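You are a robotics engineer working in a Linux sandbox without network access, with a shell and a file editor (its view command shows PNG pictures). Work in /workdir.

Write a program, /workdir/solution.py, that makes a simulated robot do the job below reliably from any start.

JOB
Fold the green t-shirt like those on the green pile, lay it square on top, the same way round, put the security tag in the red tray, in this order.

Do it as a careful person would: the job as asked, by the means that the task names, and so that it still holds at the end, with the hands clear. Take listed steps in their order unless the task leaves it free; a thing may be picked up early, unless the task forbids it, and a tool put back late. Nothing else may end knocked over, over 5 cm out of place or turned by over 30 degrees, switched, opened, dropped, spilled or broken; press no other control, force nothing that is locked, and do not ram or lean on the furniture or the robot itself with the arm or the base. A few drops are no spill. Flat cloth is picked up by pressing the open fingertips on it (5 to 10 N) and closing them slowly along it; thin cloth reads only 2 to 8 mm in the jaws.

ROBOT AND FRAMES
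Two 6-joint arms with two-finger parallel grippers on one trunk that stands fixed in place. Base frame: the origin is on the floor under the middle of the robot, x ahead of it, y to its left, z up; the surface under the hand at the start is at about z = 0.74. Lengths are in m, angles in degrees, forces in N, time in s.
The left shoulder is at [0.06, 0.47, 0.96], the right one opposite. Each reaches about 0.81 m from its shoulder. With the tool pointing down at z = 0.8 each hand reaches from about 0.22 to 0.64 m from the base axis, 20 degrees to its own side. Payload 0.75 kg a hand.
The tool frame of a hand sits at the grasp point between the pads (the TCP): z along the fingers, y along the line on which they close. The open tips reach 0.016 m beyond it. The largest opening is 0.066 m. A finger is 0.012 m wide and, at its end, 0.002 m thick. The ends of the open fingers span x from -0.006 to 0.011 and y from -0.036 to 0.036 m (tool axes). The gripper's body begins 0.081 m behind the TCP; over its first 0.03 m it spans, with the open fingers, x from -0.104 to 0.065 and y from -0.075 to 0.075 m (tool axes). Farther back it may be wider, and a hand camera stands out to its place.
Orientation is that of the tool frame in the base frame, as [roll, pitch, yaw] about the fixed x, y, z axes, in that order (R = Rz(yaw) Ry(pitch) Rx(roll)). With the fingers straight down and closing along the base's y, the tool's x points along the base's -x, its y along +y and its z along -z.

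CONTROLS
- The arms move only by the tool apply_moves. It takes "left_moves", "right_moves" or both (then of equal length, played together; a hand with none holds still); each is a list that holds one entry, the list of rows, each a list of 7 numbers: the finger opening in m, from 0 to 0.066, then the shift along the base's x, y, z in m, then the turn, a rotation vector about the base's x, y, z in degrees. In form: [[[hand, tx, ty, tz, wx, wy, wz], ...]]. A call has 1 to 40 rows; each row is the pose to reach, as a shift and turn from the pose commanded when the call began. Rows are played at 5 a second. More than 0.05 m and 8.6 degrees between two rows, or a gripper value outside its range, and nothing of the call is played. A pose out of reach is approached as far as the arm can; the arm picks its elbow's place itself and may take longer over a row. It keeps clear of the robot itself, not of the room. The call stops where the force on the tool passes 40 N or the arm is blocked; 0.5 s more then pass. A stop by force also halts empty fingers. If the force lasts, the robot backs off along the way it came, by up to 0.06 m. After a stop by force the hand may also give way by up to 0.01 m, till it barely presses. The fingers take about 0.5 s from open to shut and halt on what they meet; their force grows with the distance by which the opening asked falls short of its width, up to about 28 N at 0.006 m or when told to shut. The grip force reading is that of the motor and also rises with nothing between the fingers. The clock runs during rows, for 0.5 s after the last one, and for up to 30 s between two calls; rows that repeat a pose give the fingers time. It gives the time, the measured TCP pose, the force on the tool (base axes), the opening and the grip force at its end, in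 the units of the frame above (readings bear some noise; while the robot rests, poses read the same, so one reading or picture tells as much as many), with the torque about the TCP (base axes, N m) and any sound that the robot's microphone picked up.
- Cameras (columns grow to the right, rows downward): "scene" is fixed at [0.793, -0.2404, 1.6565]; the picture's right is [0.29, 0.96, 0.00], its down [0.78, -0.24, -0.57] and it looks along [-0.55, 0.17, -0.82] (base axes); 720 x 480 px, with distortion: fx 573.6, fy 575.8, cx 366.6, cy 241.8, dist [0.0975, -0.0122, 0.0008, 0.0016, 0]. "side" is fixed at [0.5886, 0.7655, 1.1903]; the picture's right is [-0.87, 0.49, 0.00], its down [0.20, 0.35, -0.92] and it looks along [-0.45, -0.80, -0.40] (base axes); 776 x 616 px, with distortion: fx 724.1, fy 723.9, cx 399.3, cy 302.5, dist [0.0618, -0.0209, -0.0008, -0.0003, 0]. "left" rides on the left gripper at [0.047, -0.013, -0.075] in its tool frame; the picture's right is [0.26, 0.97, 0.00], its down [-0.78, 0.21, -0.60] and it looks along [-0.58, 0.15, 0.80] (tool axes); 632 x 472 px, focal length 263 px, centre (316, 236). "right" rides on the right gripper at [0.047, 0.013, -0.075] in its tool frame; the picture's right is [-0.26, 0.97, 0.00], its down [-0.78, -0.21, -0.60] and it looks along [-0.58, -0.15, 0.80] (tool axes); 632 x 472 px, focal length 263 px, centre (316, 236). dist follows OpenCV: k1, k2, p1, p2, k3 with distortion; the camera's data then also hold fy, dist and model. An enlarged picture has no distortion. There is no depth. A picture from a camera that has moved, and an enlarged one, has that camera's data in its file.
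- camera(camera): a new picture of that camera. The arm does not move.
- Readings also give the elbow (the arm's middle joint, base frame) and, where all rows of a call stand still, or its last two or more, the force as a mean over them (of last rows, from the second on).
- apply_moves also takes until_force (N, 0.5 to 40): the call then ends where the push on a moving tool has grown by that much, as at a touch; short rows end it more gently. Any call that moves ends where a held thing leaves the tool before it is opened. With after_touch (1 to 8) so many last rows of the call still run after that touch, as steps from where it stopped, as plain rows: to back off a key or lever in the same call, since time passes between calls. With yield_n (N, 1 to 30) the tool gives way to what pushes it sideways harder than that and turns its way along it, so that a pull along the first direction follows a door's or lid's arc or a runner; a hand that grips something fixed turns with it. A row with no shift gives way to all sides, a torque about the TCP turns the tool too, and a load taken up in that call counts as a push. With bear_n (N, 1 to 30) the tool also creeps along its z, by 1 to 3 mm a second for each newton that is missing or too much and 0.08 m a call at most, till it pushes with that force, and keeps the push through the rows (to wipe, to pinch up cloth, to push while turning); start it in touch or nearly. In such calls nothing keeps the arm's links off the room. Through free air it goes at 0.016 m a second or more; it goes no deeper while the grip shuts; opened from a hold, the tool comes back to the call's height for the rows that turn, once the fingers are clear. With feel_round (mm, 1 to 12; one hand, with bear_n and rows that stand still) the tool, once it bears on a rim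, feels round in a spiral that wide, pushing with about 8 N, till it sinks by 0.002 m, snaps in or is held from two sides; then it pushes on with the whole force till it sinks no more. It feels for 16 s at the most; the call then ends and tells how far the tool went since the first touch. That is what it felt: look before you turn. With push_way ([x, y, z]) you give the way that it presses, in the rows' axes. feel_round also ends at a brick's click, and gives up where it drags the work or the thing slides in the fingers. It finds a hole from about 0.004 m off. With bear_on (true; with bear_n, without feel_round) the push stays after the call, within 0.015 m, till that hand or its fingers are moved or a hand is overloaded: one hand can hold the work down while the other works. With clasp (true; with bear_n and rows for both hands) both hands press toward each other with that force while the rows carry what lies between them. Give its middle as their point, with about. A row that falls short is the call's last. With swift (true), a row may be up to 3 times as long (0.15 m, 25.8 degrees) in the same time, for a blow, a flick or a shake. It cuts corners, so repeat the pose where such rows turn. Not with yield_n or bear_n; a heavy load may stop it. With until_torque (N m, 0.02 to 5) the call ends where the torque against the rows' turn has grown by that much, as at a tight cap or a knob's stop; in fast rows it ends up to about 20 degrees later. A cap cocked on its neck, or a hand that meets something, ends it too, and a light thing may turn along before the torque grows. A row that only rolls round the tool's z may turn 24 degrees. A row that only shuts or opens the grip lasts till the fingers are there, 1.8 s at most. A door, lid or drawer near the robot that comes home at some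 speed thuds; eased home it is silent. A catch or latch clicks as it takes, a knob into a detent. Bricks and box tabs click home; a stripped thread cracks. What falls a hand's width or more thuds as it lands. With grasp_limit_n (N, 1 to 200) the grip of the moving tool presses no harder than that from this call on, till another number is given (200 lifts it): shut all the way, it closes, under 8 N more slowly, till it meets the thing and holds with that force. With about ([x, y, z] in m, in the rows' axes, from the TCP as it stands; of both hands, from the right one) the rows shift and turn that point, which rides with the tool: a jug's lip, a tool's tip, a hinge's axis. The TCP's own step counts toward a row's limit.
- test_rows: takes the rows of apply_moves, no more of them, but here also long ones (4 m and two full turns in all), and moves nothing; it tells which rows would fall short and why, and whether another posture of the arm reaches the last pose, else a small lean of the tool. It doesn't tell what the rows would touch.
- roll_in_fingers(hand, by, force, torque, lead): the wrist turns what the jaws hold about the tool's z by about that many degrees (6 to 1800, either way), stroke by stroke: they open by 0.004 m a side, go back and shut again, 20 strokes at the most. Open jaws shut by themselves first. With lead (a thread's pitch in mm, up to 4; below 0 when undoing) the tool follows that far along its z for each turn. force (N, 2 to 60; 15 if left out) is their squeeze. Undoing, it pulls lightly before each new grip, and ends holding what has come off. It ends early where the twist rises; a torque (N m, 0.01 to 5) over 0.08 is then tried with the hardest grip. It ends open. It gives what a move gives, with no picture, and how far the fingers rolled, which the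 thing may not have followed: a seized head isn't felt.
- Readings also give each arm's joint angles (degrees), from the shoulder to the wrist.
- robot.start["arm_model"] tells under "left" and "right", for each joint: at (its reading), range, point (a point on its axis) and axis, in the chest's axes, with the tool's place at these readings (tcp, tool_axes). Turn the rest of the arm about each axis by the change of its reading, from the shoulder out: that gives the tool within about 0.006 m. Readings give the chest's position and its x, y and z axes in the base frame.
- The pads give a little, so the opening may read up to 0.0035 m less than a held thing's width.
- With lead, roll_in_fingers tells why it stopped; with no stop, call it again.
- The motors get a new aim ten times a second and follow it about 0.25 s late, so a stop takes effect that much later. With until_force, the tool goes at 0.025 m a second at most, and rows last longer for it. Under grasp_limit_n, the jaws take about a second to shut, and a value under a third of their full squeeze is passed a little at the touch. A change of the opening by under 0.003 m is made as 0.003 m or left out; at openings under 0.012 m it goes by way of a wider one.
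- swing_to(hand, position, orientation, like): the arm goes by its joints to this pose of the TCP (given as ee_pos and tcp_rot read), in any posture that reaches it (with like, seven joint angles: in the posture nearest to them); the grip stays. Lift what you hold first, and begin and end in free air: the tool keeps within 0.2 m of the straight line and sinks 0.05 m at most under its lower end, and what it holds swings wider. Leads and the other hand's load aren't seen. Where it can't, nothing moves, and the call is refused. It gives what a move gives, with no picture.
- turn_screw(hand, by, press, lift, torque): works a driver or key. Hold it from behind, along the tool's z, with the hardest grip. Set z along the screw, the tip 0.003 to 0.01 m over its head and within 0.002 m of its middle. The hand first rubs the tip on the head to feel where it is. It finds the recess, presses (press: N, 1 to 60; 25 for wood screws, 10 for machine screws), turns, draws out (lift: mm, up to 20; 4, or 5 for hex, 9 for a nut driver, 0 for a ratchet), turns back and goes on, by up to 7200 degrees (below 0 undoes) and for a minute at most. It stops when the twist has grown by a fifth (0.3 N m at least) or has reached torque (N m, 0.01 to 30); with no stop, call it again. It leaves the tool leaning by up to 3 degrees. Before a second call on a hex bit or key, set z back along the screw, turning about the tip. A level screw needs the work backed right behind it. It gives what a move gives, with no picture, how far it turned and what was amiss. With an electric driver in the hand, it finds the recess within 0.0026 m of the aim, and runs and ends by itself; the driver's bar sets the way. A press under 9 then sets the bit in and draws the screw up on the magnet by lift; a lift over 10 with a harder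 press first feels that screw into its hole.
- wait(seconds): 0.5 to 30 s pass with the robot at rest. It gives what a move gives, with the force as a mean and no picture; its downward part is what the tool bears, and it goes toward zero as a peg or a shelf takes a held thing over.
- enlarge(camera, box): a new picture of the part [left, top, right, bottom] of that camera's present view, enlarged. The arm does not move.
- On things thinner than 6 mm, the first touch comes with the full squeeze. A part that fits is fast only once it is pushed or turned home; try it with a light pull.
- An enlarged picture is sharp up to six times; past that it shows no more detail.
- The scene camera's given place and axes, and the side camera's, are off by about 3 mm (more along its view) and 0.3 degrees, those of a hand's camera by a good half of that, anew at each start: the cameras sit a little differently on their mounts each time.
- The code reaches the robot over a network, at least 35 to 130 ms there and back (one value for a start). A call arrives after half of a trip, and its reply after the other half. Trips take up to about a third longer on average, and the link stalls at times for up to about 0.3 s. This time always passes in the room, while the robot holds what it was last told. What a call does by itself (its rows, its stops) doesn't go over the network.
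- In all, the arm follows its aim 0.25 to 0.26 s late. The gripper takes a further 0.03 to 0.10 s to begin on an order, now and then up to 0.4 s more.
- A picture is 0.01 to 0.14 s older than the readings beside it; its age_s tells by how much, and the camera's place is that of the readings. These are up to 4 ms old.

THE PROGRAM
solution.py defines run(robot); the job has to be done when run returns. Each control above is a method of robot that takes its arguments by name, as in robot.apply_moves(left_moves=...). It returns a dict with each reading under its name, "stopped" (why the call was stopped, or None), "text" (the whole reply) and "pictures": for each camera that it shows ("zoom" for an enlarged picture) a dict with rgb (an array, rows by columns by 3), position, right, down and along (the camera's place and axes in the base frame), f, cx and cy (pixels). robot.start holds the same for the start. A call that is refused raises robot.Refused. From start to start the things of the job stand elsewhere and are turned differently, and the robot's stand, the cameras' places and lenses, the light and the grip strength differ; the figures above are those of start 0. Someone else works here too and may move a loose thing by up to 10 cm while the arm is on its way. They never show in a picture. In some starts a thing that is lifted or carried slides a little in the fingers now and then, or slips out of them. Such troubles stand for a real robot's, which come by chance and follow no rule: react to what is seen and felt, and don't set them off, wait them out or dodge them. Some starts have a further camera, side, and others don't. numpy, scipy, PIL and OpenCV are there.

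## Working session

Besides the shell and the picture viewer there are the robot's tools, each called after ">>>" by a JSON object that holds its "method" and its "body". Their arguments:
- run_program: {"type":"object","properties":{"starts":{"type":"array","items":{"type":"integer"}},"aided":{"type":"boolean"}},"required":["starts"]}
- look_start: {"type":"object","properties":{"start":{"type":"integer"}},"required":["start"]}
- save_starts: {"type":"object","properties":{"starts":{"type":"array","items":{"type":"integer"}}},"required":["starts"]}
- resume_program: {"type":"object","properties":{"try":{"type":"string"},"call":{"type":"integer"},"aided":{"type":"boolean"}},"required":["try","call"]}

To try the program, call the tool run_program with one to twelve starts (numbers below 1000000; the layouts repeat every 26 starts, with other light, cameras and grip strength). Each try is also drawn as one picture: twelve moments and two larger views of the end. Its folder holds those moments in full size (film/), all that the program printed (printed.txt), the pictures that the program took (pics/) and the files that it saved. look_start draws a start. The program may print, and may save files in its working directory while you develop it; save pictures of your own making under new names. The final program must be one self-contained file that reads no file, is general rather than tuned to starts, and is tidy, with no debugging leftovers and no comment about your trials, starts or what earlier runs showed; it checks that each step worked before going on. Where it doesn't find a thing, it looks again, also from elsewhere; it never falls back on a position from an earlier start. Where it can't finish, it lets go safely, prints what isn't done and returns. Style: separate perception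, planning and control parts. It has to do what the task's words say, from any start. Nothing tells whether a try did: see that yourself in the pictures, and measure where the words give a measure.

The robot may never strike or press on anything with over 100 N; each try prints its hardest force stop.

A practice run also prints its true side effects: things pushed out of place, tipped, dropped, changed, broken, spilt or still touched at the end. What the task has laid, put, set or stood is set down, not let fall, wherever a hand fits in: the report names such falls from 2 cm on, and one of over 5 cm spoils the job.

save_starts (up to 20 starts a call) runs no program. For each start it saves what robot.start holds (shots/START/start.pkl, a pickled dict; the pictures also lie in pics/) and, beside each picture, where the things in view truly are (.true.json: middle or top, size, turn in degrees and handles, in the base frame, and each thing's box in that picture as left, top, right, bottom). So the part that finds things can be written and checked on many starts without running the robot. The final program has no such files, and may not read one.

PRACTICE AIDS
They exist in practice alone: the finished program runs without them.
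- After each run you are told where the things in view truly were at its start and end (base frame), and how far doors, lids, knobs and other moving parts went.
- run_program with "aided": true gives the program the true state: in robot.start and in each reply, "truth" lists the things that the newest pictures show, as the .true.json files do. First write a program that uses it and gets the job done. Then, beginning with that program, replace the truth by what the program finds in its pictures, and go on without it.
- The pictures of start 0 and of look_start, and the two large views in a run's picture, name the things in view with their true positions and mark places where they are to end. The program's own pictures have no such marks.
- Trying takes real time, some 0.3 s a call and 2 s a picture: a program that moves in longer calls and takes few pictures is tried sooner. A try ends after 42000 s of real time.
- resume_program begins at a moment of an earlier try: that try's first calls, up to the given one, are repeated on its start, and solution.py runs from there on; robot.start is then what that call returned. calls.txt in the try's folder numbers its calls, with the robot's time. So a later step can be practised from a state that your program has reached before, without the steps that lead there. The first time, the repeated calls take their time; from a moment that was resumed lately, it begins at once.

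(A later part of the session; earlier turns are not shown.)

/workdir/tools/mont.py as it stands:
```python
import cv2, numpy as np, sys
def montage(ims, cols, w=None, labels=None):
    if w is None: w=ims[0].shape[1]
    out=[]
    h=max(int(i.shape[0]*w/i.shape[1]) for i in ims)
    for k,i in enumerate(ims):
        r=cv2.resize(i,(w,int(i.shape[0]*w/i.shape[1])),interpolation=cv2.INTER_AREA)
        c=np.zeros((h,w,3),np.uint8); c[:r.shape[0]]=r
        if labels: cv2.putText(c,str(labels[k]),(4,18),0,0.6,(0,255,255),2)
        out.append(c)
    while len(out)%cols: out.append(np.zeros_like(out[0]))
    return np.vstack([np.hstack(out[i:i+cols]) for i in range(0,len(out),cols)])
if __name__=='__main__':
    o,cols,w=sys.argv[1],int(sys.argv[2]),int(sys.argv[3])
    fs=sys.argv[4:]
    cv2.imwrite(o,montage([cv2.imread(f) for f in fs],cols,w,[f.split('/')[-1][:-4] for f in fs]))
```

```bash
cd /workdir && cat src/c_plan.py src/d_control.py
```

```text
# ======================================================================
# Planning: postures
# ======================================================================

Pinch = namedtuple("Pinch", "hand spot yaw lean cost")
Hold = namedtuple("Hold", "tip yaw lean lean_to", defaults=(None, 0.0, None))
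GRIPPER_BODY = np.array([[x, y, -0.081] for x in (-0.104, 0.065) for y in (-0.075, 0.075)]
                        + [[0.07, y, -0.06] for y in (-0.035, 0.035)])


def looking(hand, position, target, yaw):
    """The tool pose at a position that has a target in the clear part of its camera's picture."""
    sight = np.asarray(target) - position
    lean = np.degrees(np.arctan2(np.hypot(sight[0], sight[1]), -sight[2]))
    return Pose(np.asarray(position, float), tool(yaw, lean, bearing(sight)) @ rot_y(3.0))


def survey_poses(hand):
    """Varied postures from which a hand's camera sees the table."""
    side = SIDE[hand]
    places = (((0.34, 0.16, 1.17), (0.42, 0.05), 0), ((0.30, 0.34, 1.12), (0.48, 0.15), -35),
              ((0.34, 0.52, 1.15), (0.38, 0.35), 10), ((0.52, 0.46, 1.12), (0.60, 0.42), 0),
              ((0.50, 0.26, 1.06), (0.47, 0.28), -45), ((0.40, 0.30, 1.05), (0.38, 0.12), 25),
              ((0.45, 0.17, 1.15), (0.62, 0.08), 0))
    return [looking(hand, np.array([p[0], side * p[1], p[2]]), at((t[0], side * t[1]), TABLE_Z), side * yaw)
            for p, t, yaw in places]


def tip_pose(tip, R):
    return Pose(np.asarray(tip, float) - TIP * R[:, 2], R)


def pinch_at(hand, spot, closing=None, slack=90.0, z=TABLE_Z, beside=None):
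    """The Pinch with both fingertips on a spot that closes within slack of a heading; None if out of reach.

    With beside, the gripper leaves room for the other one at that spot.
    """
    outward = heading(hand, spot)
    if distance(spot, SHOULDER[hand][:2]) > 0.76:
        return None
    closing = outward + 90.0 if closing is None else closing
    options = []
    for yaw in outward + wrap(closing - 90.0 + np.arange(0.0, 360.0, 10.0) - outward):
        off = abs((yaw - closing) % 180.0 - 90.0)
        if off <= slack and abs(yaw - outward) < 125.0:
            options += [(abs(lean - 5.0) / 30.0 + off / max(slack, 20.0) + abs(yaw - outward) / 300.0, yaw, lean)
                        for lean in np.arange(-30.0, 45.1, 5.0)]
    for cost, yaw, lean in sorted(options):
        poses = [tip_pose(at(spot, height), tool(yaw, lean)) for height in (z - 0.003, z + 0.04)]
        if (beside is None or elbow_room(poses[0], spot, beside) > 0.028) and min(leeway(hand, p) for p in poses) > 1.0:
            return Pinch(hand, at(spot, z), yaw, lean, cost)
    return None


def elbow_room(pose, spot, beside):
    """How far the gripper's body stays on its own side of the middle between two spots."""
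    body = (GRIPPER_BODY @ pose.R.T + pose.p)[:, :2]
    return float(((body - (spot + beside) / 2) @ unit(spot - beside)).min())


def pinch_pair(spots, closing, slack, z=TABLE_Z):
    """Pinches of both hands at their spots; None if one is out of reach."""
    pinches = [pinch_at(hand, spots[hand], closing, slack, z, spots[OTHER[hand]]) for hand in HANDS]
    return None if None in pinches else pinches


def leaning_apart(hand, tip, axis, ahead=0.0):
    """The Hold at a point that closes along an axis, its fingers pointing toward the other hand and ahead."""
    for inward in (35.0, 28.0, 21.0, 14.0):
        lean = np.array([ahead, -SIDE[hand] * inward])
        hold = Hold(tip, axis - 90.0 * SIDE[hand], float(np.linalg.norm(lean)), axis + bearing(lean))
        if leeway(hand, carrying(hand, *hold)) > 1.0:
            break
    return hold


def reaches(hand, tip):
    return leeway(hand, carrying(hand, tip, heading(hand, tip))) > 1.0


def carrying(hand, tip, yaw, lean=0.0, lean_to=None):
    return within_reach(hand, tip, tool(yaw, lean, lean_to))


def raised(hand, pose, by, aside=(0.0, 0.0)):
    return within_reach(hand, pose.p + TIP * pose.R[:, 2] + at(aside, by), pose.R)


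def within_reach(hand, tip, wish):
    """The pose with the fingertips at a point, leaning outward from the one wished as far as the reach asks."""
    outward = heading(hand, tip)
    best, most = None, -np.inf
    for tilt in sorted(np.arange(-40.0, 111.0, 5.0), key=abs):
        pose = tip_pose(tip, turn_matrix(at(-across(direction(outward)), 0.0) * tilt) @ wish)
        room = min(leeway(hand, pose), 1000.0 * (clearance(pose) - TABLE_Z))
        if room > 3.0:
            return pose
        shortfall = room - 1000.0 * max(0.0, distance(pose.p - WRIST * pose.R[:, 2], SHOULDER[hand]) - 0.6)
        if shortfall > most:
            best, most = pose, shortfall
    return best


def clearance(pose):
    """The height of the lowest point of the gripper's body and camera."""
    return float((GRIPPER_BODY @ pose.R[2]).min() + pose.p[2])


def arc(start, end, rise, count=6):
    """Points on a flattened half circle from one point to another."""
    return [start + (end - start) * (1 - np.cos(angle)) / 2 + UP * rise * np.sin(angle)
            for angle in np.linspace(0.0, np.pi, count + 1)[1:]]


# ======================================================================
# Planning: where the shirt is spread, and how it is folded
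# ======================================================================

SHIRT_OUTLINE = both_halves(HALF_SHIRT)


def gap(polygon, other):
    """The least distance between two polygons; negative where they overlap."""
    contour = np.asarray(polygon, np.float32) * 1000.0
    return min(-cv2.pointPolygonTest(contour, tuple(1000.0 * point), True)
               for point in along_path(np.vstack([other, other[:1]]))) / 1000.0


def work_place(near_edge, left_edge, obstacles):
    """The frame for the spread shirt, collar toward the robot: as near its middle as the things on its right allow."""
    for y in np.arange(min(0.0, left_edge - 0.43), 0.16, 0.01):
        frame = np.array([max(near_edge - 0.015, 0.25), y, 180.0])
        if all(gap(placed(SHIRT_OUTLINE, frame), polygon) > 0.03 for polygon in obstacles):
            break
    return frame


def tray_berth(tray, place, near_edge, left_edge):
    """Where the tray stands out of the shirt's way; None if it does so already."""
    if tray[1] > place[1] + 0.42:
        return None
    return np.array([min(near_edge + 0.36, 0.63), min(left_edge - 0.07, place[1] + 0.38), 0.0])


def farthest_for_both(y, span, z):
    """The largest x at which both hands reach their ends of a span."""
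    return next((x for x in np.arange(0.74, 0.4, -0.01)
                 if all(reaches(hand, np.array([x, y + SIDE[hand] * span / 2, z])) for hand in HANDS)), 0.4)


def mirrored(point, frame, side):
    return placed(seen_from(point, frame) * [1, -1] + [0, 2 * side * FOLD], frame)


def side_fold(cloth, frame, side, first):
    """(Pinch, goal) that folds in what stands out most on one side of the strip; None if nothing does."""
    local = seen_from(cloth.outline, frame)
    out = side * local[:, 1] - FOLD
    if out.max() < 0.012:
        return None
    hem = cloth.near_end(frame)
    at_hem = not first and local[np.argmax(out), 0] < hem + 0.11
    if first:
        merit = out - 0.35 * np.abs(local[:, 0] + 0.12)
    else:
        merit = out - 0.8 * (local[:, 0] - hem) if at_hem else out
    options = []
    for index in [i for i in np.argsort(-merit) if out[i] > 0.4 * out.max()][:240:4]:
        spot = cloth.outline[index] + 0.011 * cloth.inward(cloth.outline[index])
        goal = placed([seen_from(spot, frame)[0], side * 0.04], frame) if at_hem else mirrored(spot, frame, side)
        for hand in HANDS:
            if reaches(hand, at(goal, TABLE_Z + 0.03)):
                pinch = pinch_at(hand, spot, frame[2] + 90.0, 60.0)
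                if pinch:
                    strain = max(0.0, distance(goal, SHOULDER[hand][:2]) - 0.62)
                    options.append((0.008 * pinch.cost + 0.15 * strain - merit[index], pinch, goal))
        if len(options) > 8:
            break
    if not options:
        raise Trouble("a side of the shirt is out of reach")
    return min(options, key=lambda option: option[0])[1:]


# ======================================================================
# Control: the arms and the cameras
# ======================================================================

Step = namedtuple("Step", "p R grip speed", defaults=(None, None, None, 0.24))
ROW_TIME = 0.2


class Arms:
    """Moves the hands to true poses and keeps track of what they were last told."""

    def __init__(self, robot, calibration):
        self.robot, self.calibration = robot, calibration
        self.state = robot.start
        self.aim = {hand: self.read(hand) for hand in HANDS}
        self.grip = {hand: OPEN for hand in HANDS}

    def read(self, hand):
        turn = Rotation.from_euler("xyz", self.state[hand + "_tcp_rot"], degrees=True)
        return Pose(np.array(self.state[hand + "_ee_pos"]), turn.as_matrix())

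    def pose(self, hand):
        return self.calibration.arms[hand].true(self.read(hand))

    def goal(self, hand):
        return self.calibration.arms[hand].true(self.aim[hand])

    def tip(self, hand):
        pose = self.pose(hand)
        return pose.p + TIP * pose.R[:, 2]

    def width(self, hand):
        return self.state[hand + "_width"]

    def rows(self, steps):
        """Read-frame poses and openings, row by row, for lists of steps that the hands take together."""
        poses = {hand: self.goal(hand) for hand in steps}
        rows = {hand: [] for hand in steps}
        for together in zip(*steps.values()):
            count, legs = 1, {}
            for hand, step in zip(steps, together):
                start = poses[hand]
                end = Pose(start.p if step.p is None else np.asarray(step.p, float),
                           start.R if step.R is None else step.R)
                turn = turn_vector(end.R @ start.R.T)
                count = max(count, distance(end.p, start.p) / (step.speed * ROW_TIME), np.linalg.norm(turn) / 7.8)
                legs[hand], poses[hand] = (start, end.p - start.p, turn), end
                if step.grip is not None:
                    self.grip[hand] = step.grip
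            count = int(np.ceil(count - 1e-6))
            for hand, (start, shift, turn) in legs.items():
                for part in np.arange(1, count + 1) / count:
                    pose = Pose(start.p + shift * part, turn_matrix(turn * part) @ start.R)
                    rows[hand].append((self.calibration.arms[hand].read(pose), self.grip[hand]))
        return self.spaced(rows)

    def spaced(self, rows):
        """The same rows, with more between those that lie too far apart."""
        result = {hand: [] for hand in rows}
        last = {hand: self.aim[hand] for hand in rows}
        for together in zip(*rows.values()):
            legs = {hand: (pose.p - last[hand].p, turn_vector(pose.R @ last[hand].R.T), grip)
                    for hand, (pose, grip) in zip(rows, together)}
            count = max(int(max(np.linalg.norm(shift) / 0.0498, np.linalg.norm(turn) / 8.5)) + 1
                        for shift, turn, _ in legs.values())
            for hand, (shift, turn, grip) in legs.items():
                result[hand] += [(Pose(last[hand].p + shift * part, turn_matrix(turn * part) @ last[hand].R), grip)
                                 for part in np.arange(1, count + 1) / count]
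                last[hand] = result[hand][-1][0]
        return result

    def move(self, steps, **options):
        """Plays {hand: [Step, ...]}; returns why it stopped, or None."""
        rows = self.rows(steps)
        for first in range(0, len(next(iter(rows.values()))), 40):
            moves = {hand + "_moves": [[[float(grip), *map(float, pose.p - self.aim[hand].p),
                                         *map(float, turn_vector(pose.R @ self.aim[hand].R.T))]
                                        for pose, grip in rows[hand][first:first + 40]]] for hand in rows}
            self.state = self.robot.apply_moves(**moves, **options)
            lost = self.state["stopped"] or "bear_n" in options
            for hand in rows:
                self.aim[hand] = rows[hand][first:first + 40][-1][0]
                self.take_up(hand, 1.0 if lost else 0.4)
            if self.state["stopped"]:
                break
        return self.state["stopped"]

    def take_up(self, hand, share):
        """Moves the pose that a hand is believed to be told toward the one that it reads."""
        aim, read = self.aim[hand], self.read(hand)
        self.aim[hand] = Pose(aim.p + share * (read.p - aim.p),
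                              turn_matrix(share * turn_vector(read.R @ aim.R.T)) @ aim.R)

    def go(self, hand, *steps, **options):
        return self.move({hand: list(steps)}, **options)


class Eyes:
    """Takes pictures and gives them their true camera poses."""

    def __init__(self, robot, arms, calibration):
        self.robot, self.arms, self.calibration = robot, arms, calibration
        self.fixed = [name for name in ("scene", "side") if name in robot.start["pictures"]]
        self.fingers = {}

    def view(self, name):
        picture = self.robot.camera(camera=name)["pictures"][name]
        view = View(name, picture, self.arms.read(name) if name in HANDS else None)
        view.pose = self.calibration.camera(view)
        if name in self.fingers:
            view.hide(self.fingers[name])
        return view

    def learn_fingers(self, views):
        """The open fingers are what stays dark in all pictures of a hand's camera."""
        for hand in HANDS:
            own = [view for view in views if view.name == hand]
            dark = np.max([view.image.max(2) for view in own], axis=0) < 0.45
            self.fingers[hand] = grown(opened(dark, 2), 4)
            for view in own:
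                view.hide(self.fingers[hand])


def to(pose, grip=None, speed=0.24):
    return Step(pose.p, pose.R, grip, speed)


class Hands:
    """What the hands do with things: look at them, pinch, carry and let go."""

    SAFE_Z = TABLE_Z + 0.14

    def __init__(self, arms, eyes):
        self.arms, self.eyes = arms, eyes
        self.yaw = {hand: 0.0 for hand in HANDS}
        self.holding = set()

    def must(self, steps, **options):
        stopped = self.arms.move(steps, **options)
        if stopped:
            raise Trouble(stopped)

    def travel(self, poses, grip=OPEN):
        """Takes empty hands to poses, rising clear of the table's things first."""
        steps = {}
        for hand, pose in poses.items():
            now = self.arms.goal(hand)
            tip = now.p + TIP * now.R[:, 2]
            low = tip[2] < self.SAFE_Z - 0.01
            steps[hand] = [to(raised(hand, now, self.SAFE_Z - tip[2]) if low else now),
                           to(pose, grip[hand] if isinstance(grip, dict) else grip)]
        self.must(steps)

    def resting(self, hand):
        return carrying(hand, np.array([0.33, 0.4 * SIDE[hand], 1.06]), 0.0)

    def views(self, holds):
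        """Pictures from hands that stand as some Holds say."""
        self.travel({hand: carrying(hand, np.asarray(hold.tip, float), *hold[1:]) for hand, hold in holds.items()})
        return [self.eyes.view(hand) for hand in holds]

    def hover(self, pinches, opening):
        """Brings hands over their spots while an idle hand gets out of the way; returns what they see."""
        poses = {hand: self.resting(hand) for hand in HANDS if hand not in self.holding}
        for pinch in pinches:
            poses[pinch.hand] = carrying(pinch.hand, pinch.spot + 0.1 * UP, pinch.yaw, pinch.lean)
            self.yaw[pinch.hand] = pinch.yaw
        self.travel(poses, {hand: opening if hand in [p.hand for p in pinches] else OPEN for hand in poses})
        return [self.eyes.view(pinch.hand) for pinch in pinches]

    def pinch(self, pinches, opening):
        """Presses the open fingertips on cloth and closes them slowly along it."""
        self.must({p.hand: [to(tip_pose(p.spot + height * UP, tool(p.yaw, p.lean)), None, speed)
                            for height, speed in ((0.035, 0.2), (0.003, 0.1))] for p in pinches})
        self.must({p.hand: [Step(grip=part * opening) for part in (1, 1, 0.75, 0.5, 0.25, 0, 0)] for p in pinches},
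                  bear_n=6, push_way=[0, 0, -1])
        self.holding |= {p.hand for p in pinches}
        self.check_hold()

    def check_hold(self):
        for hand in self.holding:
            if self.arms.width(hand) < 0.001:
                raise Trouble(f"the {hand} hand holds no cloth")

    def carry(self, paths, speed=0.24, **options):
        """Moves holding hands through lists of Holds, or of points for their fingertips."""
        steps = {hand: [] for hand in paths}
        for hand, path in paths.items():
            for hold in path:
                hold = hold if isinstance(hold, Hold) else Hold(hold)
                self.yaw[hand] = self.yaw[hand] if hold.yaw is None else hold.yaw
                steps[hand].append(to(carrying(hand, np.asarray(hold.tip, float), self.yaw[hand], *hold[2:]), None, speed))
        self.must(steps, **options)
        self.check_hold()

    def release(self, away=(0.0, 0.0), opening=0.026):
        """Opens the holding hands and draws them off the cloth."""
        hands, self.holding = self.holding, set()
        self.must({hand: [Step(grip=opening), Step(), Step(self.arms.goal(hand).p + at(away, 0.025), speed=0.12),
                          to(raised(hand, self.arms.goal(hand), 0.1, away))] for hand in hands})

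    def shift_tray(self, start, end):
        """Lifts the tray a little by its left wall and sets it down in another frame."""
        yaw = wrap(2 * start[2]) / 2
        turned = yaw + wrap(2 * (end[2] - yaw)) / 2
        wall = [0.0, TRAY_SIZE[1] / 2 - 0.003]
        here, there = (at(placed(wall, (*frame[:2], angle)), TABLE_Z + 0.013)
                       for frame, angle in ((start, yaw), (end, turned)))
        self.travel({"left": carrying("left", here + 0.12 * UP, yaw)}, 0.04)
        self.must({"left": [to(carrying("left", here + 0.04 * UP, yaw)), to(carrying("left", here, yaw), None, 0.1)]})
        self.must({"left": [Step(grip=0.0), Step()]}, grasp_limit_n=12)
        self.must({"left": [to(carrying("left", here + 0.012 * UP, yaw), None, 0.1),
                            to(carrying("left", there + 0.012 * UP, turned), None, 0.2),
                            to(carrying("left", there, turned), None, 0.1)]})
        self.must({"left": [Step(grip=0.035), Step(), to(carrying("left", there + 0.06 * UP, turned))]}, grasp_limit_n=200)
        self.yaw["left"] = turned
```

```bash
cd /workdir && cat src/e_job.py dev/e6.py dev/hooks.py dev/dbg.py
```

```text
# ======================================================================
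# The job
# ======================================================================

class Job:
    def __init__(self, robot):
        self.calibration = Calibration()
        self.arms = Arms(robot, self.calibration)
        self.eyes = Eyes(robot, self.arms, self.calibration)
        self.hands = Hands(self.arms, self.eyes)

    # ---------------------------------------------------------------- looking

    def survey(self):
        views = []
        for index, poses in enumerate(zip(*(survey_poses(hand) for hand in HANDS))):
            self.hands.travel(dict(zip(HANDS, poses)))
            views += [self.eyes.view(name) for name in list(HANDS) + (self.eyes.fixed if index == 3 else [])]
        self.eyes.learn_fingers(views)
        self.calibration.fit(views, 0.09)
        self.near_edge, self.left_edge, _ = table_edges(views)
        views = [view for view in views if view.name in HANDS]
        self.pile = find_pile(views)
        self.tray, self.tag = self.calibration.things["tray"], self.calibration.things["tag"]
        self.place = work_place(self.near_edge, self.left_edge, [rectangle(*PILE_SIZE, self.pile), rectangle(0.06, 0.06, self.tag)])
        return views

    def cloth_in(self, views):
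        return find_cloth(views, [block(PILE_SIZE[0] + 0.035, PILE_SIZE[1] + 0.03, self.pile, PILE_TOP + 0.003)])

    def look(self, x=None, y=None):
        """The shirt as both hands see it from above."""
        x = self.place[0] + SHIRT_LENGTH / 2 if x is None else x
        y = self.place[1] if y is None else y
        views = []
        for lean in (0.0, 27.0):
            views += self.hands.views({hand: Hold((x, y + 0.19 * SIDE[hand], 1.08 + lean / 900.0), -98.0 * SIDE[hand], lean)
                                       for hand in HANDS})
        return self.cloth_in(views)

    def take(self, pinches, cloth, opening=0.036):
        self.hands.hover(pinches, opening)
        self.hands.pinch(pinches, opening)

    # ---------------------------------------------------------------- spreading

    def string_out(self, cloth):
        """Hangs the shirt from its sharpest tip and lays it in a line that ends with this tip on the right."""
        tip = cloth.tips()[0]
        spot = tip + 0.012 * cloth.inward(tip)
        pinch = min(filter(None, (pinch_at(hand, spot) for hand in HANDS)), key=lambda pinch: pinch.cost)
        self.take([pinch], cloth, 0.044)
        x, y = max(0.4, self.near_edge + 0.13), self.place[1]
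        end = next(y for y in np.arange(y - 0.21, 0.3, 0.01) if pinch_at(pinch.hand, (x, y)))
        self.hands.carry({pinch.hand: [at(pinch.spot, 0.9), (x, y + 0.08, 1.23), (x, end + 0.37, 1.19),
                                       (x, end + 0.2, 0.98), (x, end + 0.03, 0.8), (x, end, 0.755)]})
        self.hands.release((0.0, -0.01), 0.035)
        return self.look(x, end + 0.22)

    def line_ends(self, cloth):
        first = min(cloth.outline, key=lambda point: point[1])
        return {"right": first, "left": max(cloth.outline, key=lambda point: distance(point, first))}

    def stretch(self, cloth, out):
        """Takes both ends of the line and lays the shirt out between them, toward the robot."""
        ends = self.line_ends(cloth)
        self.take([pinch_at(hand, tip + 0.012 * cloth.inward(tip)) for hand, tip in ends.items()], cloth, 0.04)
        half = min(0.222, distance(*ends.values()) / 2 + 0.02)
        near, y = self.place[0], self.place[1]
        path = [(0.52, 0.95), (near + 0.39, 1.1), (near + 0.39, 1.06), (near + 0.25, 0.96)]
        path += [(near + 0.01, 0.89), (near + 0.005, 0.85), (near + 0.05, 0.8), (near + 0.11, 0.76)] if out else [(near + 0.02, 0.76)]
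        self.hands.carry({hand: [(x, y + SIDE[hand] * half, z) for x, z in path] for hand in HANDS})
        self.hands.release(opening=0.035)
        return self.look()

    def take_hem(self, cloth):
        misfit, hem = min([item for item in cloth.hems() if abs(wrap(item[1][2] - 180.0)) < 40], key=lambda item: item[0],
                          default=(1.0, None))
        if misfit > 0.009:
            raise Trouble("the shirt did not spread")
        corners = {hand: cloth.corner(np.r_[placed([0.0, -SIDE[hand] * HEM_WIDTH / 2], hem), hem[2]],
                                      np.array([-1.0, -SIDE[hand]])) for hand in HANDS}
        pinches = [pinch_at(hand, placed([0.008, 0.02 * SIDE[hand]], (*corners[hand], hem[2])), hem[2], 60.0)
                   for hand in HANDS]
        if None in pinches:
            raise Trouble("the hem is out of reach")
        self.take(pinches, cloth)
        return hem

    def lay_by_hem(self, cloth, lift):
        """Takes the corners of the hem and draws the shirt out flat, away from the robot."""
        hem = self.take_hem(cloth)
        span, near, y = HEM_WIDTH - 0.034, self.place[0], self.place[1]
        end = min(near + SHIRT_LENGTH, farthest_for_both(y, span, TABLE_Z + 0.012))
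        top = TABLE_Z + SHIRT_LENGTH + 0.025
        path = [(hem[0] - 0.06, 0.86), (near + 0.03, top - 0.15), (near, top), (near + 0.01, top - 0.06),
                ((near + end) / 2, 0.93)] if lift else [(hem[0] + 0.02, 0.77)]
        self.hands.carry({hand: [(x, y + SIDE[hand] * span / 2, z) for x, z in path + [(end - 0.03, 0.775), (end, 0.752)]]
                          for hand in HANDS}, 0.22 if lift else 0.15)
        self.hands.release((0.008, 0.0))
        cloth = self.look()
        return cloth, cloth.fit(cloth.collar_end(self.place))

    # ---------------------------------------------------------------- folding

    def fold_sides(self, cloth, frame):
        folded = []
        for side in (1, -1):
            for turn in range(3):
                move = side_fold(cloth, frame, side, turn == 0)
                if move is None:
                    break
                pinch, goal = move
                self.take([pinch], cloth)
                start = self.arms.tip(pinch.hand)
                goal = at(goal, TABLE_Z + 0.016)
                self.hands.carry({pinch.hand: arc(start, goal, max(0.33 * distance(start, goal), 0.02))}, 0.16)
                self.hands.release()
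                folded.append(side)
                cloth = self.look()
                frame = cloth.fit(frame, folded)
        return cloth, frame

    def fold_half(self, cloth, frame):
        """Draws the strip nearer by its hem, then folds the hem over to the collar."""
        hem = placed([cloth.near_end(frame) + 0.01, 0.0], frame)
        hand = "left" if frame[1] > 0.03 else "right"
        pinch = pinch_at(hand, hem, frame[2], 20.0)
        self.take([pinch], cloth)
        back = max(hem[0] - (frame[0] - 0.6) + 0.03, 0.21)
        drawn = placed([back - hem[0], 0.0], (*hem, frame[2]))
        self.hands.carry({hand: [at(hem, TABLE_Z + 0.03), at(drawn, TABLE_Z + 0.12)]}, 0.12)
        cloth = self.cloth_in(self.hands.views({OTHER[hand]: (0.5, frame[1] - 0.2 * SIDE[hand], 1.05)}))
        frame = cloth.fit(cloth.collar_end(frame), (1, -1))
        self.hands.travel({OTHER[hand]: self.hands.resting(OTHER[hand])})
        path = ((-0.36, 0.15), (-0.27, 0.165), (-0.18, 0.15), (-0.11, 0.11), (-0.06, 0.065), (-0.04, 0.03))
        self.hands.carry({hand: [at(placed([u, 0.0], frame), TABLE_Z + z) for u, z in path]}, 0.16)
        self.hands.release()
        cloth = self.look()
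        return cloth, cloth.fit(frame, (1, -1))

    def lay_on_pile(self, cloth, frame):
        """Lifts the folded shirt by its crease, turns it round and drapes it on the pile, collar side up."""
        crease = placed([cloth.near_end(frame) + 0.01, 0.0], frame)
        pinch = pinch_at("right", crease, frame[2], 20.0)
        self.take([pinch], cloth, 0.04)
        length = -cloth.near_end(frame)
        turned = pinch.yaw - 180.0 + wrap(self.pile[2] - frame[2])
        high = PILE_TOP + length + 0.04
        over = placed([PILE_SIZE[0] / 2, 0.0], self.pile)
        above = placed([-0.04, 0.0], frame)
        lift = [at(placed([u * length, 0.0], frame), TABLE_Z + z * length) for u, z in ((-0.9, 0.35), (-0.6, 0.8), (-0.3, 1.05))]
        swing = [Hold(at(above + part * (over - above), high), pinch.yaw + part * (turned - pinch.yaw))
                 for part in (0.0, 0.25, 0.5, 0.75, 1.0)]
        self.hands.carry({"right": lift + swing}, 0.16)
        self.hanging()
        path = ((0.115, length - 0.01, 0), (0.06, 0.72 * length, 20), (-0.02, 0.36 * length, 35), (-0.08, 0.04, 40), (-0.105, 0.016, 40))
        self.hands.carry({"right": [Hold(at(placed([u, 0.0], self.pile), PILE_TOP + z), None, lean, self.pile[2])
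                                    for u, z, lean in path]}, 0.12)
        self.hands.release(-0.025 * direction(self.pile[2]), 0.03)

    def hanging(self):
        pass

    def look_at_pile(self):
        views = []
        for back, aside in ((0.09, 0.0), (0.0, 0.0)):
            views += self.hands.views({"right": Hold((self.pile[0] - back, self.pile[1] + aside, 1.08), 0.0)})
        return views

    def do(self):
        views = self.survey()
        berth = tray_berth(self.tray, self.place, self.near_edge, self.left_edge)
        if berth is not None:
            self.hands.shift_tray(self.tray, berth)
        cloth, frame = self.spread(self.cloth_in(views))
        cloth, frame = self.fold_sides(cloth, frame)
        cloth, frame = self.fold_half(cloth, frame)
        self.lay_on_pile(cloth, frame)
        self.look_at_pile()


def run(robot):
    try:
        Job(robot).do()
    except Trouble as trouble:
        print("Not done:", trouble)
def box_of(cloth,yaw):
    loc=seen_from(cloth.outline,(0,0,yaw)); lo,hi=np.percentile(loc,3,axis=0),np.percentile(loc,97,axis=0)
    return np.r_[placed((lo+hi)/2,(0,0,yaw)),yaw],hi-lo
def edge_v(cloth,frame,u,side):
    reach=np.arange(0.2,0,-CELL); return side*reach[np.argmax(value_at(cloth.field,placed(np.column_stack([np.full(len(reach),u),side*reach]),frame))<0)]
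def edge_u(cloth,frame,v,way):
    reach=np.arange(0.6,-0.6,-CELL)*way; return reach[np.argmax(value_at(cloth.field,placed(np.column_stack([reach,np.full(len(reach),v)]),frame))<0)]
def half(J,cloth,frame,top,ahead):
    STAGE[0]='half'; hem=cloth.near_end(frame)
    vs={h:edge_v(cloth,frame,-0.06,-SIDE[h])+0.018*SIDE[h] for h in HANDS}
    us={h:edge_u(cloth,frame,vs[h],1)-0.008 for h in HANDS}
    for h in HANDS:
        while placed([us[h],vs[h]],frame)[0]<J.near_edge+0.022: us[h]-=0.004
    pin=pinch_pair({h:placed([us[h],vs[h]],frame) for h in HANDS},frame[2],30.0)
    trace('half',top,vs,us,pin)
    J.take(pin,cloth)
    goal={h:hem-0.012-us[h] for h in HANDS}; mid=(edge_v(cloth,frame,hem+0.05,1)+edge_v(cloth,frame,hem+0.05,-1))/2; w=(vs['right']-vs['left'])/2+0.003
    paths={}
    for h in HANDS:
        pts=arc(at(placed([us[h],vs[h]],frame),TABLE_Z+0.01),at(placed([goal[h],mid-w*SIDE[h]],frame),TABLE_Z+0.022),top,8)
        paths[h]=[leaning_apart(h,p,frame[2]-180,ahead*min(1,(k+1)/5)) for k,p in enumerate(pts)]
    J.hands.carry(paths,0.14)
    J.hands.release(-0.01*direction(frame[2]))
    J.eyes.view('scene')
    c=J.look(placed([hem*0.75,0],frame)[0]); f,size=box_of(c,wrap(frame[2]-180)); trace('package',f,size)
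    return c,f,size
def pile_look(J,tag):
    views=[]
    for yaw,dy in ((60,-0.1),(-30,0.06)):
        views+=J.hands.views({'right':Hold((J.pile[0]-0.07,J.pile[1]+dy,1.08),yaw)})
    shot(tag,views,lines=[rectangle(*PILE_SIZE,J.pile)],z=PILE_TOP+0.01); state(tag,J.arms); [J.eyes.view(n) for n in J.eyes.fixed]
def side_drag(J,cloth,f,size,over):
    STAGE[0]='drag'; P=J.pile
    spot=placed([0,edge_v(cloth,f,0,-1)+0.01],f)
    pin=pinch_at('right',spot,f[2]+90,15.0); J.take([pin],cloth,0.05)
    yaw=pin.yaw+wrap(P[2]-f[2]); z=TABLE_Z+0.014
    way=[(0,0.26,z),(0,0.15,z)] if seen_from(spot,P)[1]>0.3 else [(0,0.15,z)]
    J.hands.carry({'right':[Hold(at(spot,z),pin.yaw)]+[Hold(at(placed([u,v],P),zz),yaw) for u,v,zz in way]},0.1)
    J.eyes.view('scene')
    shot('dragpile',J.hands.views({'left':Hold((P[0]-0.03,P[1]+0.5,1.05),-90,25)}),lines=[rectangle(*PILE_SIZE,P)]); J.hands.travel({'left':J.hands.resting('left')})
    J.hands.carry({'right':[Hold(at(placed([0,v],P),zz),yaw) for v,zz in ((0.11,PILE_TOP+0.035),(0.04,PILE_TOP+0.03),(-0.02,PILE_TOP+0.018),(-0.08-over,PILE_TOP+0.016))]},0.08)
    J.hands.release(0.01*direction(P[2]-90),0.035)
    pile_look(J,'onpile')
_ends=Job.line_ends
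def line_ends(J,cloth):
    e=_ends(J,cloth); b=np.array(SPY.shirt()['own_corners'][3][:2]); near=cloth.outline[np.linalg.norm(cloth.outline-b,axis=1)<0.025]
    trace('ends',e,'B',b,len(near))
    if len(near) and distance(e['left'],b)>0.035: e['left']=max(near,key=lambda p:distance(p,e['right']))
    return e
Job.line_ends=line_ends
def truth_pile(tag): trace(tag,[(np.round(t['centre'],3),t['yaw']) for t in SPY.truth if t['name']=='folded green t-shirt'])
def push_tests(J):
    P=J.pile; H=J.hands; A=J.arms
    def see(tag):
        v=[]
        for yaw,dy in ((60,-0.1),(-30,0.06)): v+=H.views({'right':Hold((P[0]-0.07,P[1]+dy,1.08),yaw)})
        truth_pile(tag); shot('pile'+tag,v,lines=[rectangle(*PILE_SIZE,P)],z=PILE_TOP); f=find_pile(v); trace('found',f); return P if f is None else f
    P=see('0')
    pin=pinch_at('right',P[:2],z=PILE_TOP); H.hover([pin],0.066)
    H.must({'right':[to(tip_pose(pin.spot+0.003*UP,tool(pin.yaw,pin.lean)),None,0.1)]})
    g=A.goal('right'); H.must({'right':[Step(),Step(),Step(g.p+[-0.03,0.06,0],speed=0.04)]},bear_n=4,push_way=[0,0,-1]); state('pressdrag',A)
    P=see('1')
    yaw=P[2]+90; a=placed([0,-0.125],P); b=placed([0,0.03],P)
    H.travel({'right':carrying('right',at(a,0.88),yaw,20)})
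    H.must({'right':[to(carrying('right',at(a,TABLE_Z+0.012),yaw,20),None,0.12),to(carrying('right',at(b,TABLE_Z+0.012),yaw,20),None,0.07)]}); state('pushed',A)
    H.must({'right':[to(carrying('right',at(placed([0,0.0],P),TABLE_Z+0.03),yaw,20),None,0.12)]})
    P=np.r_[placed([0,0.125],P),P[2]]; P=see('2')
VAR={0:(1,0.10,0,0.0),7:(0,0.15,0,0.07),14:(1,0.15,20,0.07),2:(0,0.10,20,0.0),25:(1,0.12,0,0.07),24:(1,0.12,20,0.0),18:(0,0.12,0,0.05),21:(1,0.07,0,0.07),19:(0,0.08,0,0.07),10:(1,0.12,0,0.05)}
def do(J):
    lay=layout(); views=J.survey()
    if lay not in VAR: return push_tests(J)
    out,top,ahead,over=VAR[lay]; trace('variant',lay,VAR[lay])
    berth=tray_berth(J.tray,J.place,J.near_edge,J.left_edge)
    if berth is not None: J.hands.shift_tray(J.tray,berth)
    cloth=J.stretch(J.string_out(J.cloth_in(views)),out)
    cloth,frame=J.lay_by_hem(cloth,not out)
    cloth,frame=J.fold_sides(cloth,frame)
    cloth,f,size=half(J,cloth,frame,top,ahead)
    side_drag(J,cloth,f,size,over)
Job.do=do
import traceback
def _wrap(cls,name,before=None,after=None):
    f=getattr(cls,name)
    def g(self,*a,**k):
        if before: before(self,*a,**k)
        r=f(self,*a,**k)
        if after: after(self,r,*a,**k)
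        return r
    setattr(cls,name,g)
STAGE=['start']
def _stage(n): 
    def b(self,*a,**k): STAGE[0]=n; trace('==',n)
    return b
for _n,_t in (('string_out','line'),('stretch','stretch'),('lay_by_hem','flat'),('fold_sides','side'),('fold_half','half'),('lay_on_pile','pile')): _wrap(Job,_n,before=_stage(_t))
def _cl(self,r,views):
    shot(STAGE[0]+('1' if len(views)==1 else ''),views,lines=[r.outline[::3]] if r else []); state('seen',self.arms)
_wrap(Job,'cloth_in',after=_cl)
_wrap(Job,'survey',after=lambda s,r: trace('cal',s.calibration.error,'edges',s.near_edge,s.left_edge,'place',s.place,'pile',s.pile,'tray',s.tray,'tag',s.tag))
_wrap(Hands,'pinch',before=lambda s,p,o: trace('pinch',*[f'{q.hand} {q.spot} {q.yaw:.0f} {q.lean:.0f}' for q in p]),after=lambda s,r,*a: state('pinched',s.arms))
_wrap(Hands,'carry',after=lambda s,r,*a,**k: state('carried',s.arms))
_wrap(Job,'look_at_pile',after=lambda s,r:(shot('onpile',r,lines=[rectangle(*PILE_SIZE,s.pile)],z=PILE_TOP+0.01),state('onpile',s.arms)))
_wrap(Job,'hanging',after=lambda s,r:[s.eyes.view(n) for n in s.eyes.fixed])
_wrap(Cloth,'fit',after=lambda s,r,*a,**k: trace('fit',r,'share',round(s.share(placed(SHIRT_OUTLINE,r)),3),'hem',round(s.near_end(r),3)))
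JOB=[None]
_wrap(Job,'__init__',after=lambda s,r,*a: JOB.__setitem__(0,s))
_run=run
def run(robot):
    robot=spy(robot)
    try: _run(robot)
    except Exception: trace(traceback.format_exc()); print(traceback.format_exc()[-300:])
import pickle, time
np.set_printoptions(precision=3, suppress=True, linewidth=200)
class Spy:
    def __init__(s,robot):
        s.r=robot; s.start=robot.start; s.Refused=robot.Refused; s.n=0; s.truth=robot.start.get('truth'); s.t0=time.time(); s.time=robot.start.get('time_s',0)
    def __getattr__(s,name):
        def f(**k):
            r=getattr(s.r,name)(**k); s.n+=1
            if r.get('truth'): s.truth=r['truth']
            s.time=r.get('time_s',s.time); s.last=r
            if r.get('stopped'): trace('STOP',name,r['stopped'])
            return r
        return f
    def shirt(s):
        for t in s.truth or []:
            if t['name']=='green t-shirt': s._s=t
        return getattr(s,'_s',None)
SPY=None
def trace(*a):
    with open('trace.txt','a') as f: print(f'[{SPY.n} {SPY.time:.0f}s {time.time()-SPY.t0:.0f}r]',*a,file=f)
def spy(robot):
    global SPY; SPY=Spy(robot); return SPY
def state(tag,arms):
    t=SPY.shirt()
    trace(tag,*[f"{h[0]}{arms.tip(h)} w{arms.width(h)*1000:.1f}/{arms.state[h+'_gripper_force']:.0f} Fz{arms.state[h+'_wrist_force'][2]}" for h in HANDS],
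      *(['\n      own',*t['own_corners'],'neck',t['neck'],'open',t['lies_open'],'top',t['top_z']] if t else []))
def bgr(img): return np.clip(img[:,:,::-1]*225,0,255).astype(np.uint8)
def upright(m): return np.ascontiguousarray(m[::-1,::-1])
def px(p): c=cells_of(p); return (int(round(MAP_SHAPE[1]-1-c[1])),int(round(MAP_SHAPE[0]-1-c[0])))
NSHOT=[0]
def shot(tag,views,marks=(),lines=(),z=TABLE_Z+0.005):
    im=upright(bgr(top_picture([v for v in views if v.name in HANDS] or views,z))).copy(); t=SPY.shirt()
    if t:
        for i,c in enumerate(t['own_corners']+[t['neck']]): cv2.putText(im,'0123n'[i],np.array(px(c[:2]))+[-4,4],0,0.4,(255,0,255),1)
    for m in marks: cv2.circle(im,px(m[:2]),4,(0,0,255),1)
    for l in lines: cv2.polylines(im,[np.array([px(p) for p in l])],True,(255,0,0),1)
    NSHOT[0]+=1; name=f'm{SPY.n:03d}_{tag}'
    cv2.imwrite(name+'.png',im)
    pickle.dump(([(v.name,cv2.imencode('.jpg',np.clip(v.image*200,0,255).astype(np.uint8),[1,97,cv2.IMWRITE_JPEG_SAMPLING_FACTOR,cv2.IMWRITE_JPEG_SAMPLING_FACTOR_444])[1],np.packbits(v.hidden),tuple(v.pose),v.focal,v.centre,v.dist) for v in views],t),open(name+'.pkl','wb'))

LAYOUTS={0: [0.485, 0.009], 1: [0.404, 0.125], 2: [0.466, -0.165], 3: [0.411, -0.118], 4: [0.431, -0.163], 5: [0.514, -0.091], 6: [0.47, 0.168], 7: [0.425, -0.086], 8: [0.489, 0.224], 9: [0.513, -0.209], 10: [0.393, 0.035], 11: [0.515, -0.09], 12: [0.549, 0.164], 13: [0.483, -0.13], 14: [0.418, -0.068], 15: [0.604, -0.102], 16: [0.461, 0.154], 17: [0.553, -0.184], 18: [0.373, 0.032], 19: [0.457, -0.089], 20: [0.509, 0.153], 21: [0.495, 0.029], 22: [0.429, -0.072], 23: [0.485, -0.194], 24: [0.452, 0.067], 25: [0.445, 0.061]}
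def layout(): 
    c=SPY.shirt()['centre'][:2]; return min(LAYOUTS,key=lambda k:distance(LAYOUTS[k],c))
```

View /workdir/start0/pics/000_scene.png

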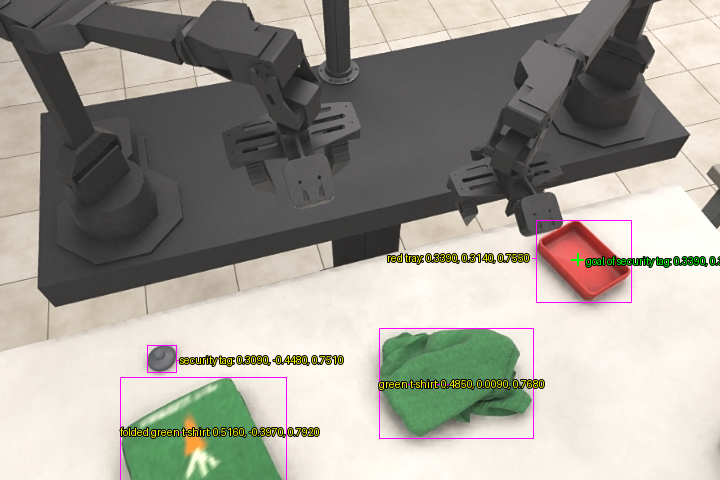

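```bash
cd /workdir && cat tools/seq.py tools/mock.py tools/lib.py && ls runs | head -100 && python3 tools/seq.py 010_start7 330
```

```text
"""seq.py run[,run] [w] [tags] : one row of top views per start"""
import sys; exec(open('/workdir/tools/lib.py').read())
import fnmatch
w=int(sys.argv[2]) if len(sys.argv)>2 else 170; tags=sys.argv[3].split(',') if len(sys.argv)>3 else ['*']
rows=[]
for d in sum([bystart(f'/workdir/runs/{r}'+('' if 'start' in r else '_*')) for r in sys.argv[1].split(',')],[]):
    tr=open(d+'/trace.txt').read(); y0=float(tr.split('place [')[1].split()[1]); pl=[float(x) for x in tr.split('pile [')[1].split(']')[0].split()]; row=[]
    for f in sorted(glob.glob(d+'/m*.png')):
        tag=f.split('/')[-1][5:-4]
        if tag=='start' or not any(fnmatch.fnmatch(tag,t) for t in tags): continue
        im=cv2.imread(f); im=crop(im,pl[0]-.2,pl[0]+.2,pl[1]-.2,pl[1]+.2) if 'pile' in tag else crop(im,0.2,0.78,y0-0.29,y0+0.29)
        im=cv2.resize(im,(w,w),interpolation=cv2.INTER_AREA); cv2.putText(im,d.split('start')[-1]+' '+f.split('/')[-1][1:-4],(2,12),0,0.4,(0,0,200),1); row.append(im)
    if row: rows.append(row)
n=min(max(map(len,rows)),1900//w); out=[]
for r in rows:
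    for k in range(0,len(r),n): out.append(np.hstack(r[k:k+n]+[np.zeros((w,w,3),np.uint8)]*(n-len(r[k:k+n]))))
cv2.imwrite('/workdir/view/a.png',np.vstack(out))
"""Plays solution.py on an ideal robot with canned pictures: catches Python errors and row limits."""
import pickle,sys,os,json,glob,numpy as np
from scipy.spatial.transform import Rotation as Ro
st=int(sys.argv[1]) if len(sys.argv)>1 else 0
G={}; exec(compile(open('/workdir/solution.py').read(),'solution.py','exec'),G)
rec,T=pickle.load(open(glob.glob(f'/workdir/runs/006_start{st}/survey.pkl')[0],'rb'))
class M:
    class Refused(Exception): pass
    def __init__(s):
        s.start=pickle.load(open(f'/workdir/shots/{st}/start.pkl','rb')); s.s={k:v for k,v in s.start.items() if k!='pictures'}; s.rec=list(rec); s.t=0
        s.truth=json.load(open(f'/workdir/shots/{st}/pics/000_scene.true.json'))['things']; s.start['truth']=s.truth; s.last={}
    def camera(s,camera):
        for i,r in enumerate(s.rec):
            if r[0]==camera: s.last[camera]=s.rec.pop(i)[1]; break
        else:
            if camera in ('left','right'): return {'pictures':{camera:s.render(camera)},'truth':s.truth}
        return {'pictures':{camera:s.last.get(camera,s.start['pictures'].get(camera))},'truth':s.truth}
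    def render(s,h):
        J=G['JOB'][0]; p=dict(s.start['pictures'][h]); R0=Ro.from_euler('xyz',s.start[h+'_tcp_rot'],degrees=True).as_matrix(); R=Ro.from_euler('xyz',s.s[h+'_tcp_rot'],degrees=True).as_matrix()
        p['position']=np.array(s.s[h+'_ee_pos'])+R@R0.T@(np.array(p['position'])-s.start[h+'_ee_pos'])
        for k in ('right','down','along'): p[k]=R@R0.T@np.array(p[k])
        v=G['View'](h,p,J.arms.read(h)); v.pose=J.calibration.camera(v); st_=G['STAGE'][0]; P=J.place; placed=G['placed']; H=G['HALF_SHIRT']; hold=bool(J.hands.holding); z=0.744
        if s.stage!=st_: s.stage=st_; s.n=0
        if s.held and not hold: s.n+=1
        s.held=hold; fo=np.array([(-0.014,0),(0,0.045),(-0.03,0.095),(-0.43,0.095),(-0.43,0)]); bh=G['both_halves']; c=np.array(s.truth[0]['centre'][:2])
        heap=np.array([(0.07,0.1),(0.03,0.1),(-0.05,0.1),(-0.1,-0.05),(0.05,-0.1),(0.05,0.06)])
        if st_=='start': poly=heap+c
        elif st_=='line': poly=np.array([(0.42,0.27),(0.5,0.06),(0.42,-0.18),(0.34,0.06)])+[0,P[1]]
        elif st_=='stretch': poly=bh(np.array([(0.28,0.24),(0.36,0.2),(0.36,0.157),(0.57,0.157)]))+[0,P[1]]
        elif st_=='flat' : poly=placed(bh(H),P)
        elif st_=='side': poly=placed([bh(H),np.vstack([np.vstack([fo[:3],[(-0.25,0.095),(-0.4,0.135),(-0.43,0.1)],fo[4:]]),H[::-1]*[1,-1]]),np.vstack([fo,H[::-1]*[1,-1]]),bh(fo)][min(s.rel,3)],P)
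        elif st_ in('half','drag'): poly=placed(bh(np.maximum(fo,[-0.225,-1])),(0.68,P[1],0))
        else: poly=placed(bh(np.maximum(fo,[-0.225,-1]))+[0.114,0],J.pile); z=0.81
        import cv2
        im=np.full(p['rgb'].shape,210,np.uint8); loc=(np.column_stack([G['along_path'](np.vstack([poly,poly[:1]])),np.full(len(G['along_path'](np.vstack([poly,poly[:1]]))),z)])-v.pose.p)@v.pose.R
        cv2.fillPoly(im,[(loc[:,:2]/np.maximum(loc[:,2:],0.02)*v.focal+v.centre).astype(np.int32)],(60,130,80)); p['rgb']=im; return p
    stage=None; held=False; n=0; moved=False; rel=0; rstage=None
    def apply_moves(s,**k):
        n=set()
        if s.rstage!=G['STAGE'][0]: s.rstage=G['STAGE'][0]; s.rel=0
        if 'bear_n' in k: s.rel+=1; s.moved=True
        for h in ('left','right'):
            if h+'_moves' in k:
                rows=np.array(k[h+'_moves'][0]); n.add(len(rows)); assert 1<=len(rows)<=40
                P=np.vstack([np.zeros(3),rows[:,1:4]]); R=Ro.from_rotvec(np.vstack([np.zeros(3),rows[:,4:]]),degrees=True)
                assert np.linalg.norm(np.diff(P,axis=0),axis=1).max()<=0.05 and np.degrees((R[1:]*R[:-1].inv()).magnitude()).max()<=8.6 and 0<=rows[:,0].min() and rows[:,0].max()<=0.066
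                p0=np.array(s.s[h+'_ee_pos']); R0=Ro.from_euler('xyz',s.s[h+'_tcp_rot'],degrees=True)
                bad=[(i,round(G['leeway'](h,G['Pose'](p0+P[i],(R[i]*R0).as_matrix())))) for i in range(1,len(P))]; bad=[b for b in bad if b[1]<-1]
                if bad: print('reach',G['STAGE'][0],h,(p0+P[-1]).round(2),bad[:6])
                s.s[h+'_ee_pos']=list(p0+P[-1]); s.s[h+'_tcp_rot']=list((R[-1]*R0).as_euler('xyz',degrees=True)); s.s[h+'_width']=max(rows[-1,0],0.004); s.s[h+'_gripper_force']=28*(rows[-1,0]==0)
        assert len(n)==1; s.t+=0.2*n.pop()+0.6
        return dict(s.s,stopped=None,time_s=s.t,text='')
    def wait(s,seconds): s.t+=seconds; return dict(s.s,stopped=None,time_s=s.t,text='')
os.makedirs('/tmp/mock',exist_ok=True); os.chdir('/tmp/mock'); os.system('rm -f /tmp/mock/*'); m=M(); G['run'](m); print('ok',m.t)
import glob,sys,pickle,json
sys.path.insert(0,'/workdir/tools')
from mont import montage
for _f in sorted(glob.glob('/workdir/src/*.py')): exec(compile(open(_f).read(),_f,'exec'))
np.set_printoptions(precision=3,suppress=True,linewidth=200)
def bgr(img): return np.clip(img[:,:,::-1]*225,0,255).astype(np.uint8)
def upright(m): return np.ascontiguousarray(m[::-1,::-1])   # robot at the bottom, its left on the left
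def px(p): c=cells_of(p); return (int(round(MAP_SHAPE[1]-1-c[1])),int(round(MAP_SHAPE[0]-1-c[0])))
class _R:
    def __init__(s,start): s.start=start
def load_survey(d):
    rec,T=pickle.load(open(d+'/survey.pkl','rb')); st=int(d.split('start')[-1]); s0=pickle.load(open(f'/workdir/shots/{st%26}/start.pkl','rb'))
    cal=Calibration(); eyes=Eyes(_R(s0),None,cal)
    views=[View(n,p,Pose(*r) if r else None) for n,p,r in rec]
    eyes.learn_fingers(views); return views,cal,eyes,T
def load_shot(f):
    rec,t=pickle.load(open(f,'rb')); views=[]
    for name,jpg,hid,pose,focal,centre,dist in rec:
        v=View.__new__(View); v.name=name; v.image=cv2.imdecode(jpg,1).astype(np.float32)/200; v.pose=v.given=Pose(*pose); v.focal,v.centre,v.dist=focal,centre,dist
        v.classes=colour_classes(cv2.GaussianBlur(v.image,(0,0),0.7)); v.hidden=np.zeros(v.classes.shape,bool)
        v.hide(np.unpackbits(hid)[:v.classes.size].reshape(v.classes.shape)>0); views.append(v)
    return views,t
def true_things(st):
    T={}
    for f in glob.glob(f'/workdir/shots/{st%26}/pics/*.true.json'):
        for t in json.load(open(f))['things']:
            if 'centre' in t and t['centre'][2]>=T.get(t['name'],t)['centre'][2]: T[t['name']]=t
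    return T
def canvas(views,z=TABLE_Z+0.004): return upright(bgr(top_picture([v for v in views if v.name in HANDS] or views,z))).copy()
def draw(im,pts,col=(0,0,255),close=True): cv2.polylines(im,[np.array([px(p) for p in pts])],close,col,1)
def dot(im,p,col=(0,0,255)): cv2.circle(im,px(p[:2]),3,col,-1)
def crop(im,x0,x1,y0,y1):
    r=lambda x:max(0,469-int((x-0.08)/0.002)); c=lambda y:max(0,859-int((y+0.9)/0.002)); return im[r(x1):r(x0),c(y1):c(y0)]
def save(ims,lab,cols,w): cv2.imwrite('/workdir/view/a.png',montage(ims,cols,w,lab))
def bystart(pat): return sorted(glob.glob(pat),key=lambda d:(d.split('_start')[0],int(d.split('start')[1].split('/')[0]),d))
002_start1
004_start0
005_start0
005_start10
005_start13
005_start21
005_start25
005_start4
006_start0
006_start12
006_start15
006_start16
006_start17
006_start18
006_start20
006_start23
006_start3
006_start4
006_start6
006_start8
007_start0
007_start18
007_start25
007_start4
008_start0
008_start13
008_start14
008_start2
008_start22
008_start24
008_start5
008_start7
009_start0
009_start12
009_start14
009_start15
009_start16
009_start2
009_start22
009_start23
009_start7
009_start8
010_start0
010_start10
010_start14
010_start18
010_start19
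010_start2
010_start21
010_start22
010_start24
010_start25
010_start3
010_start7
```

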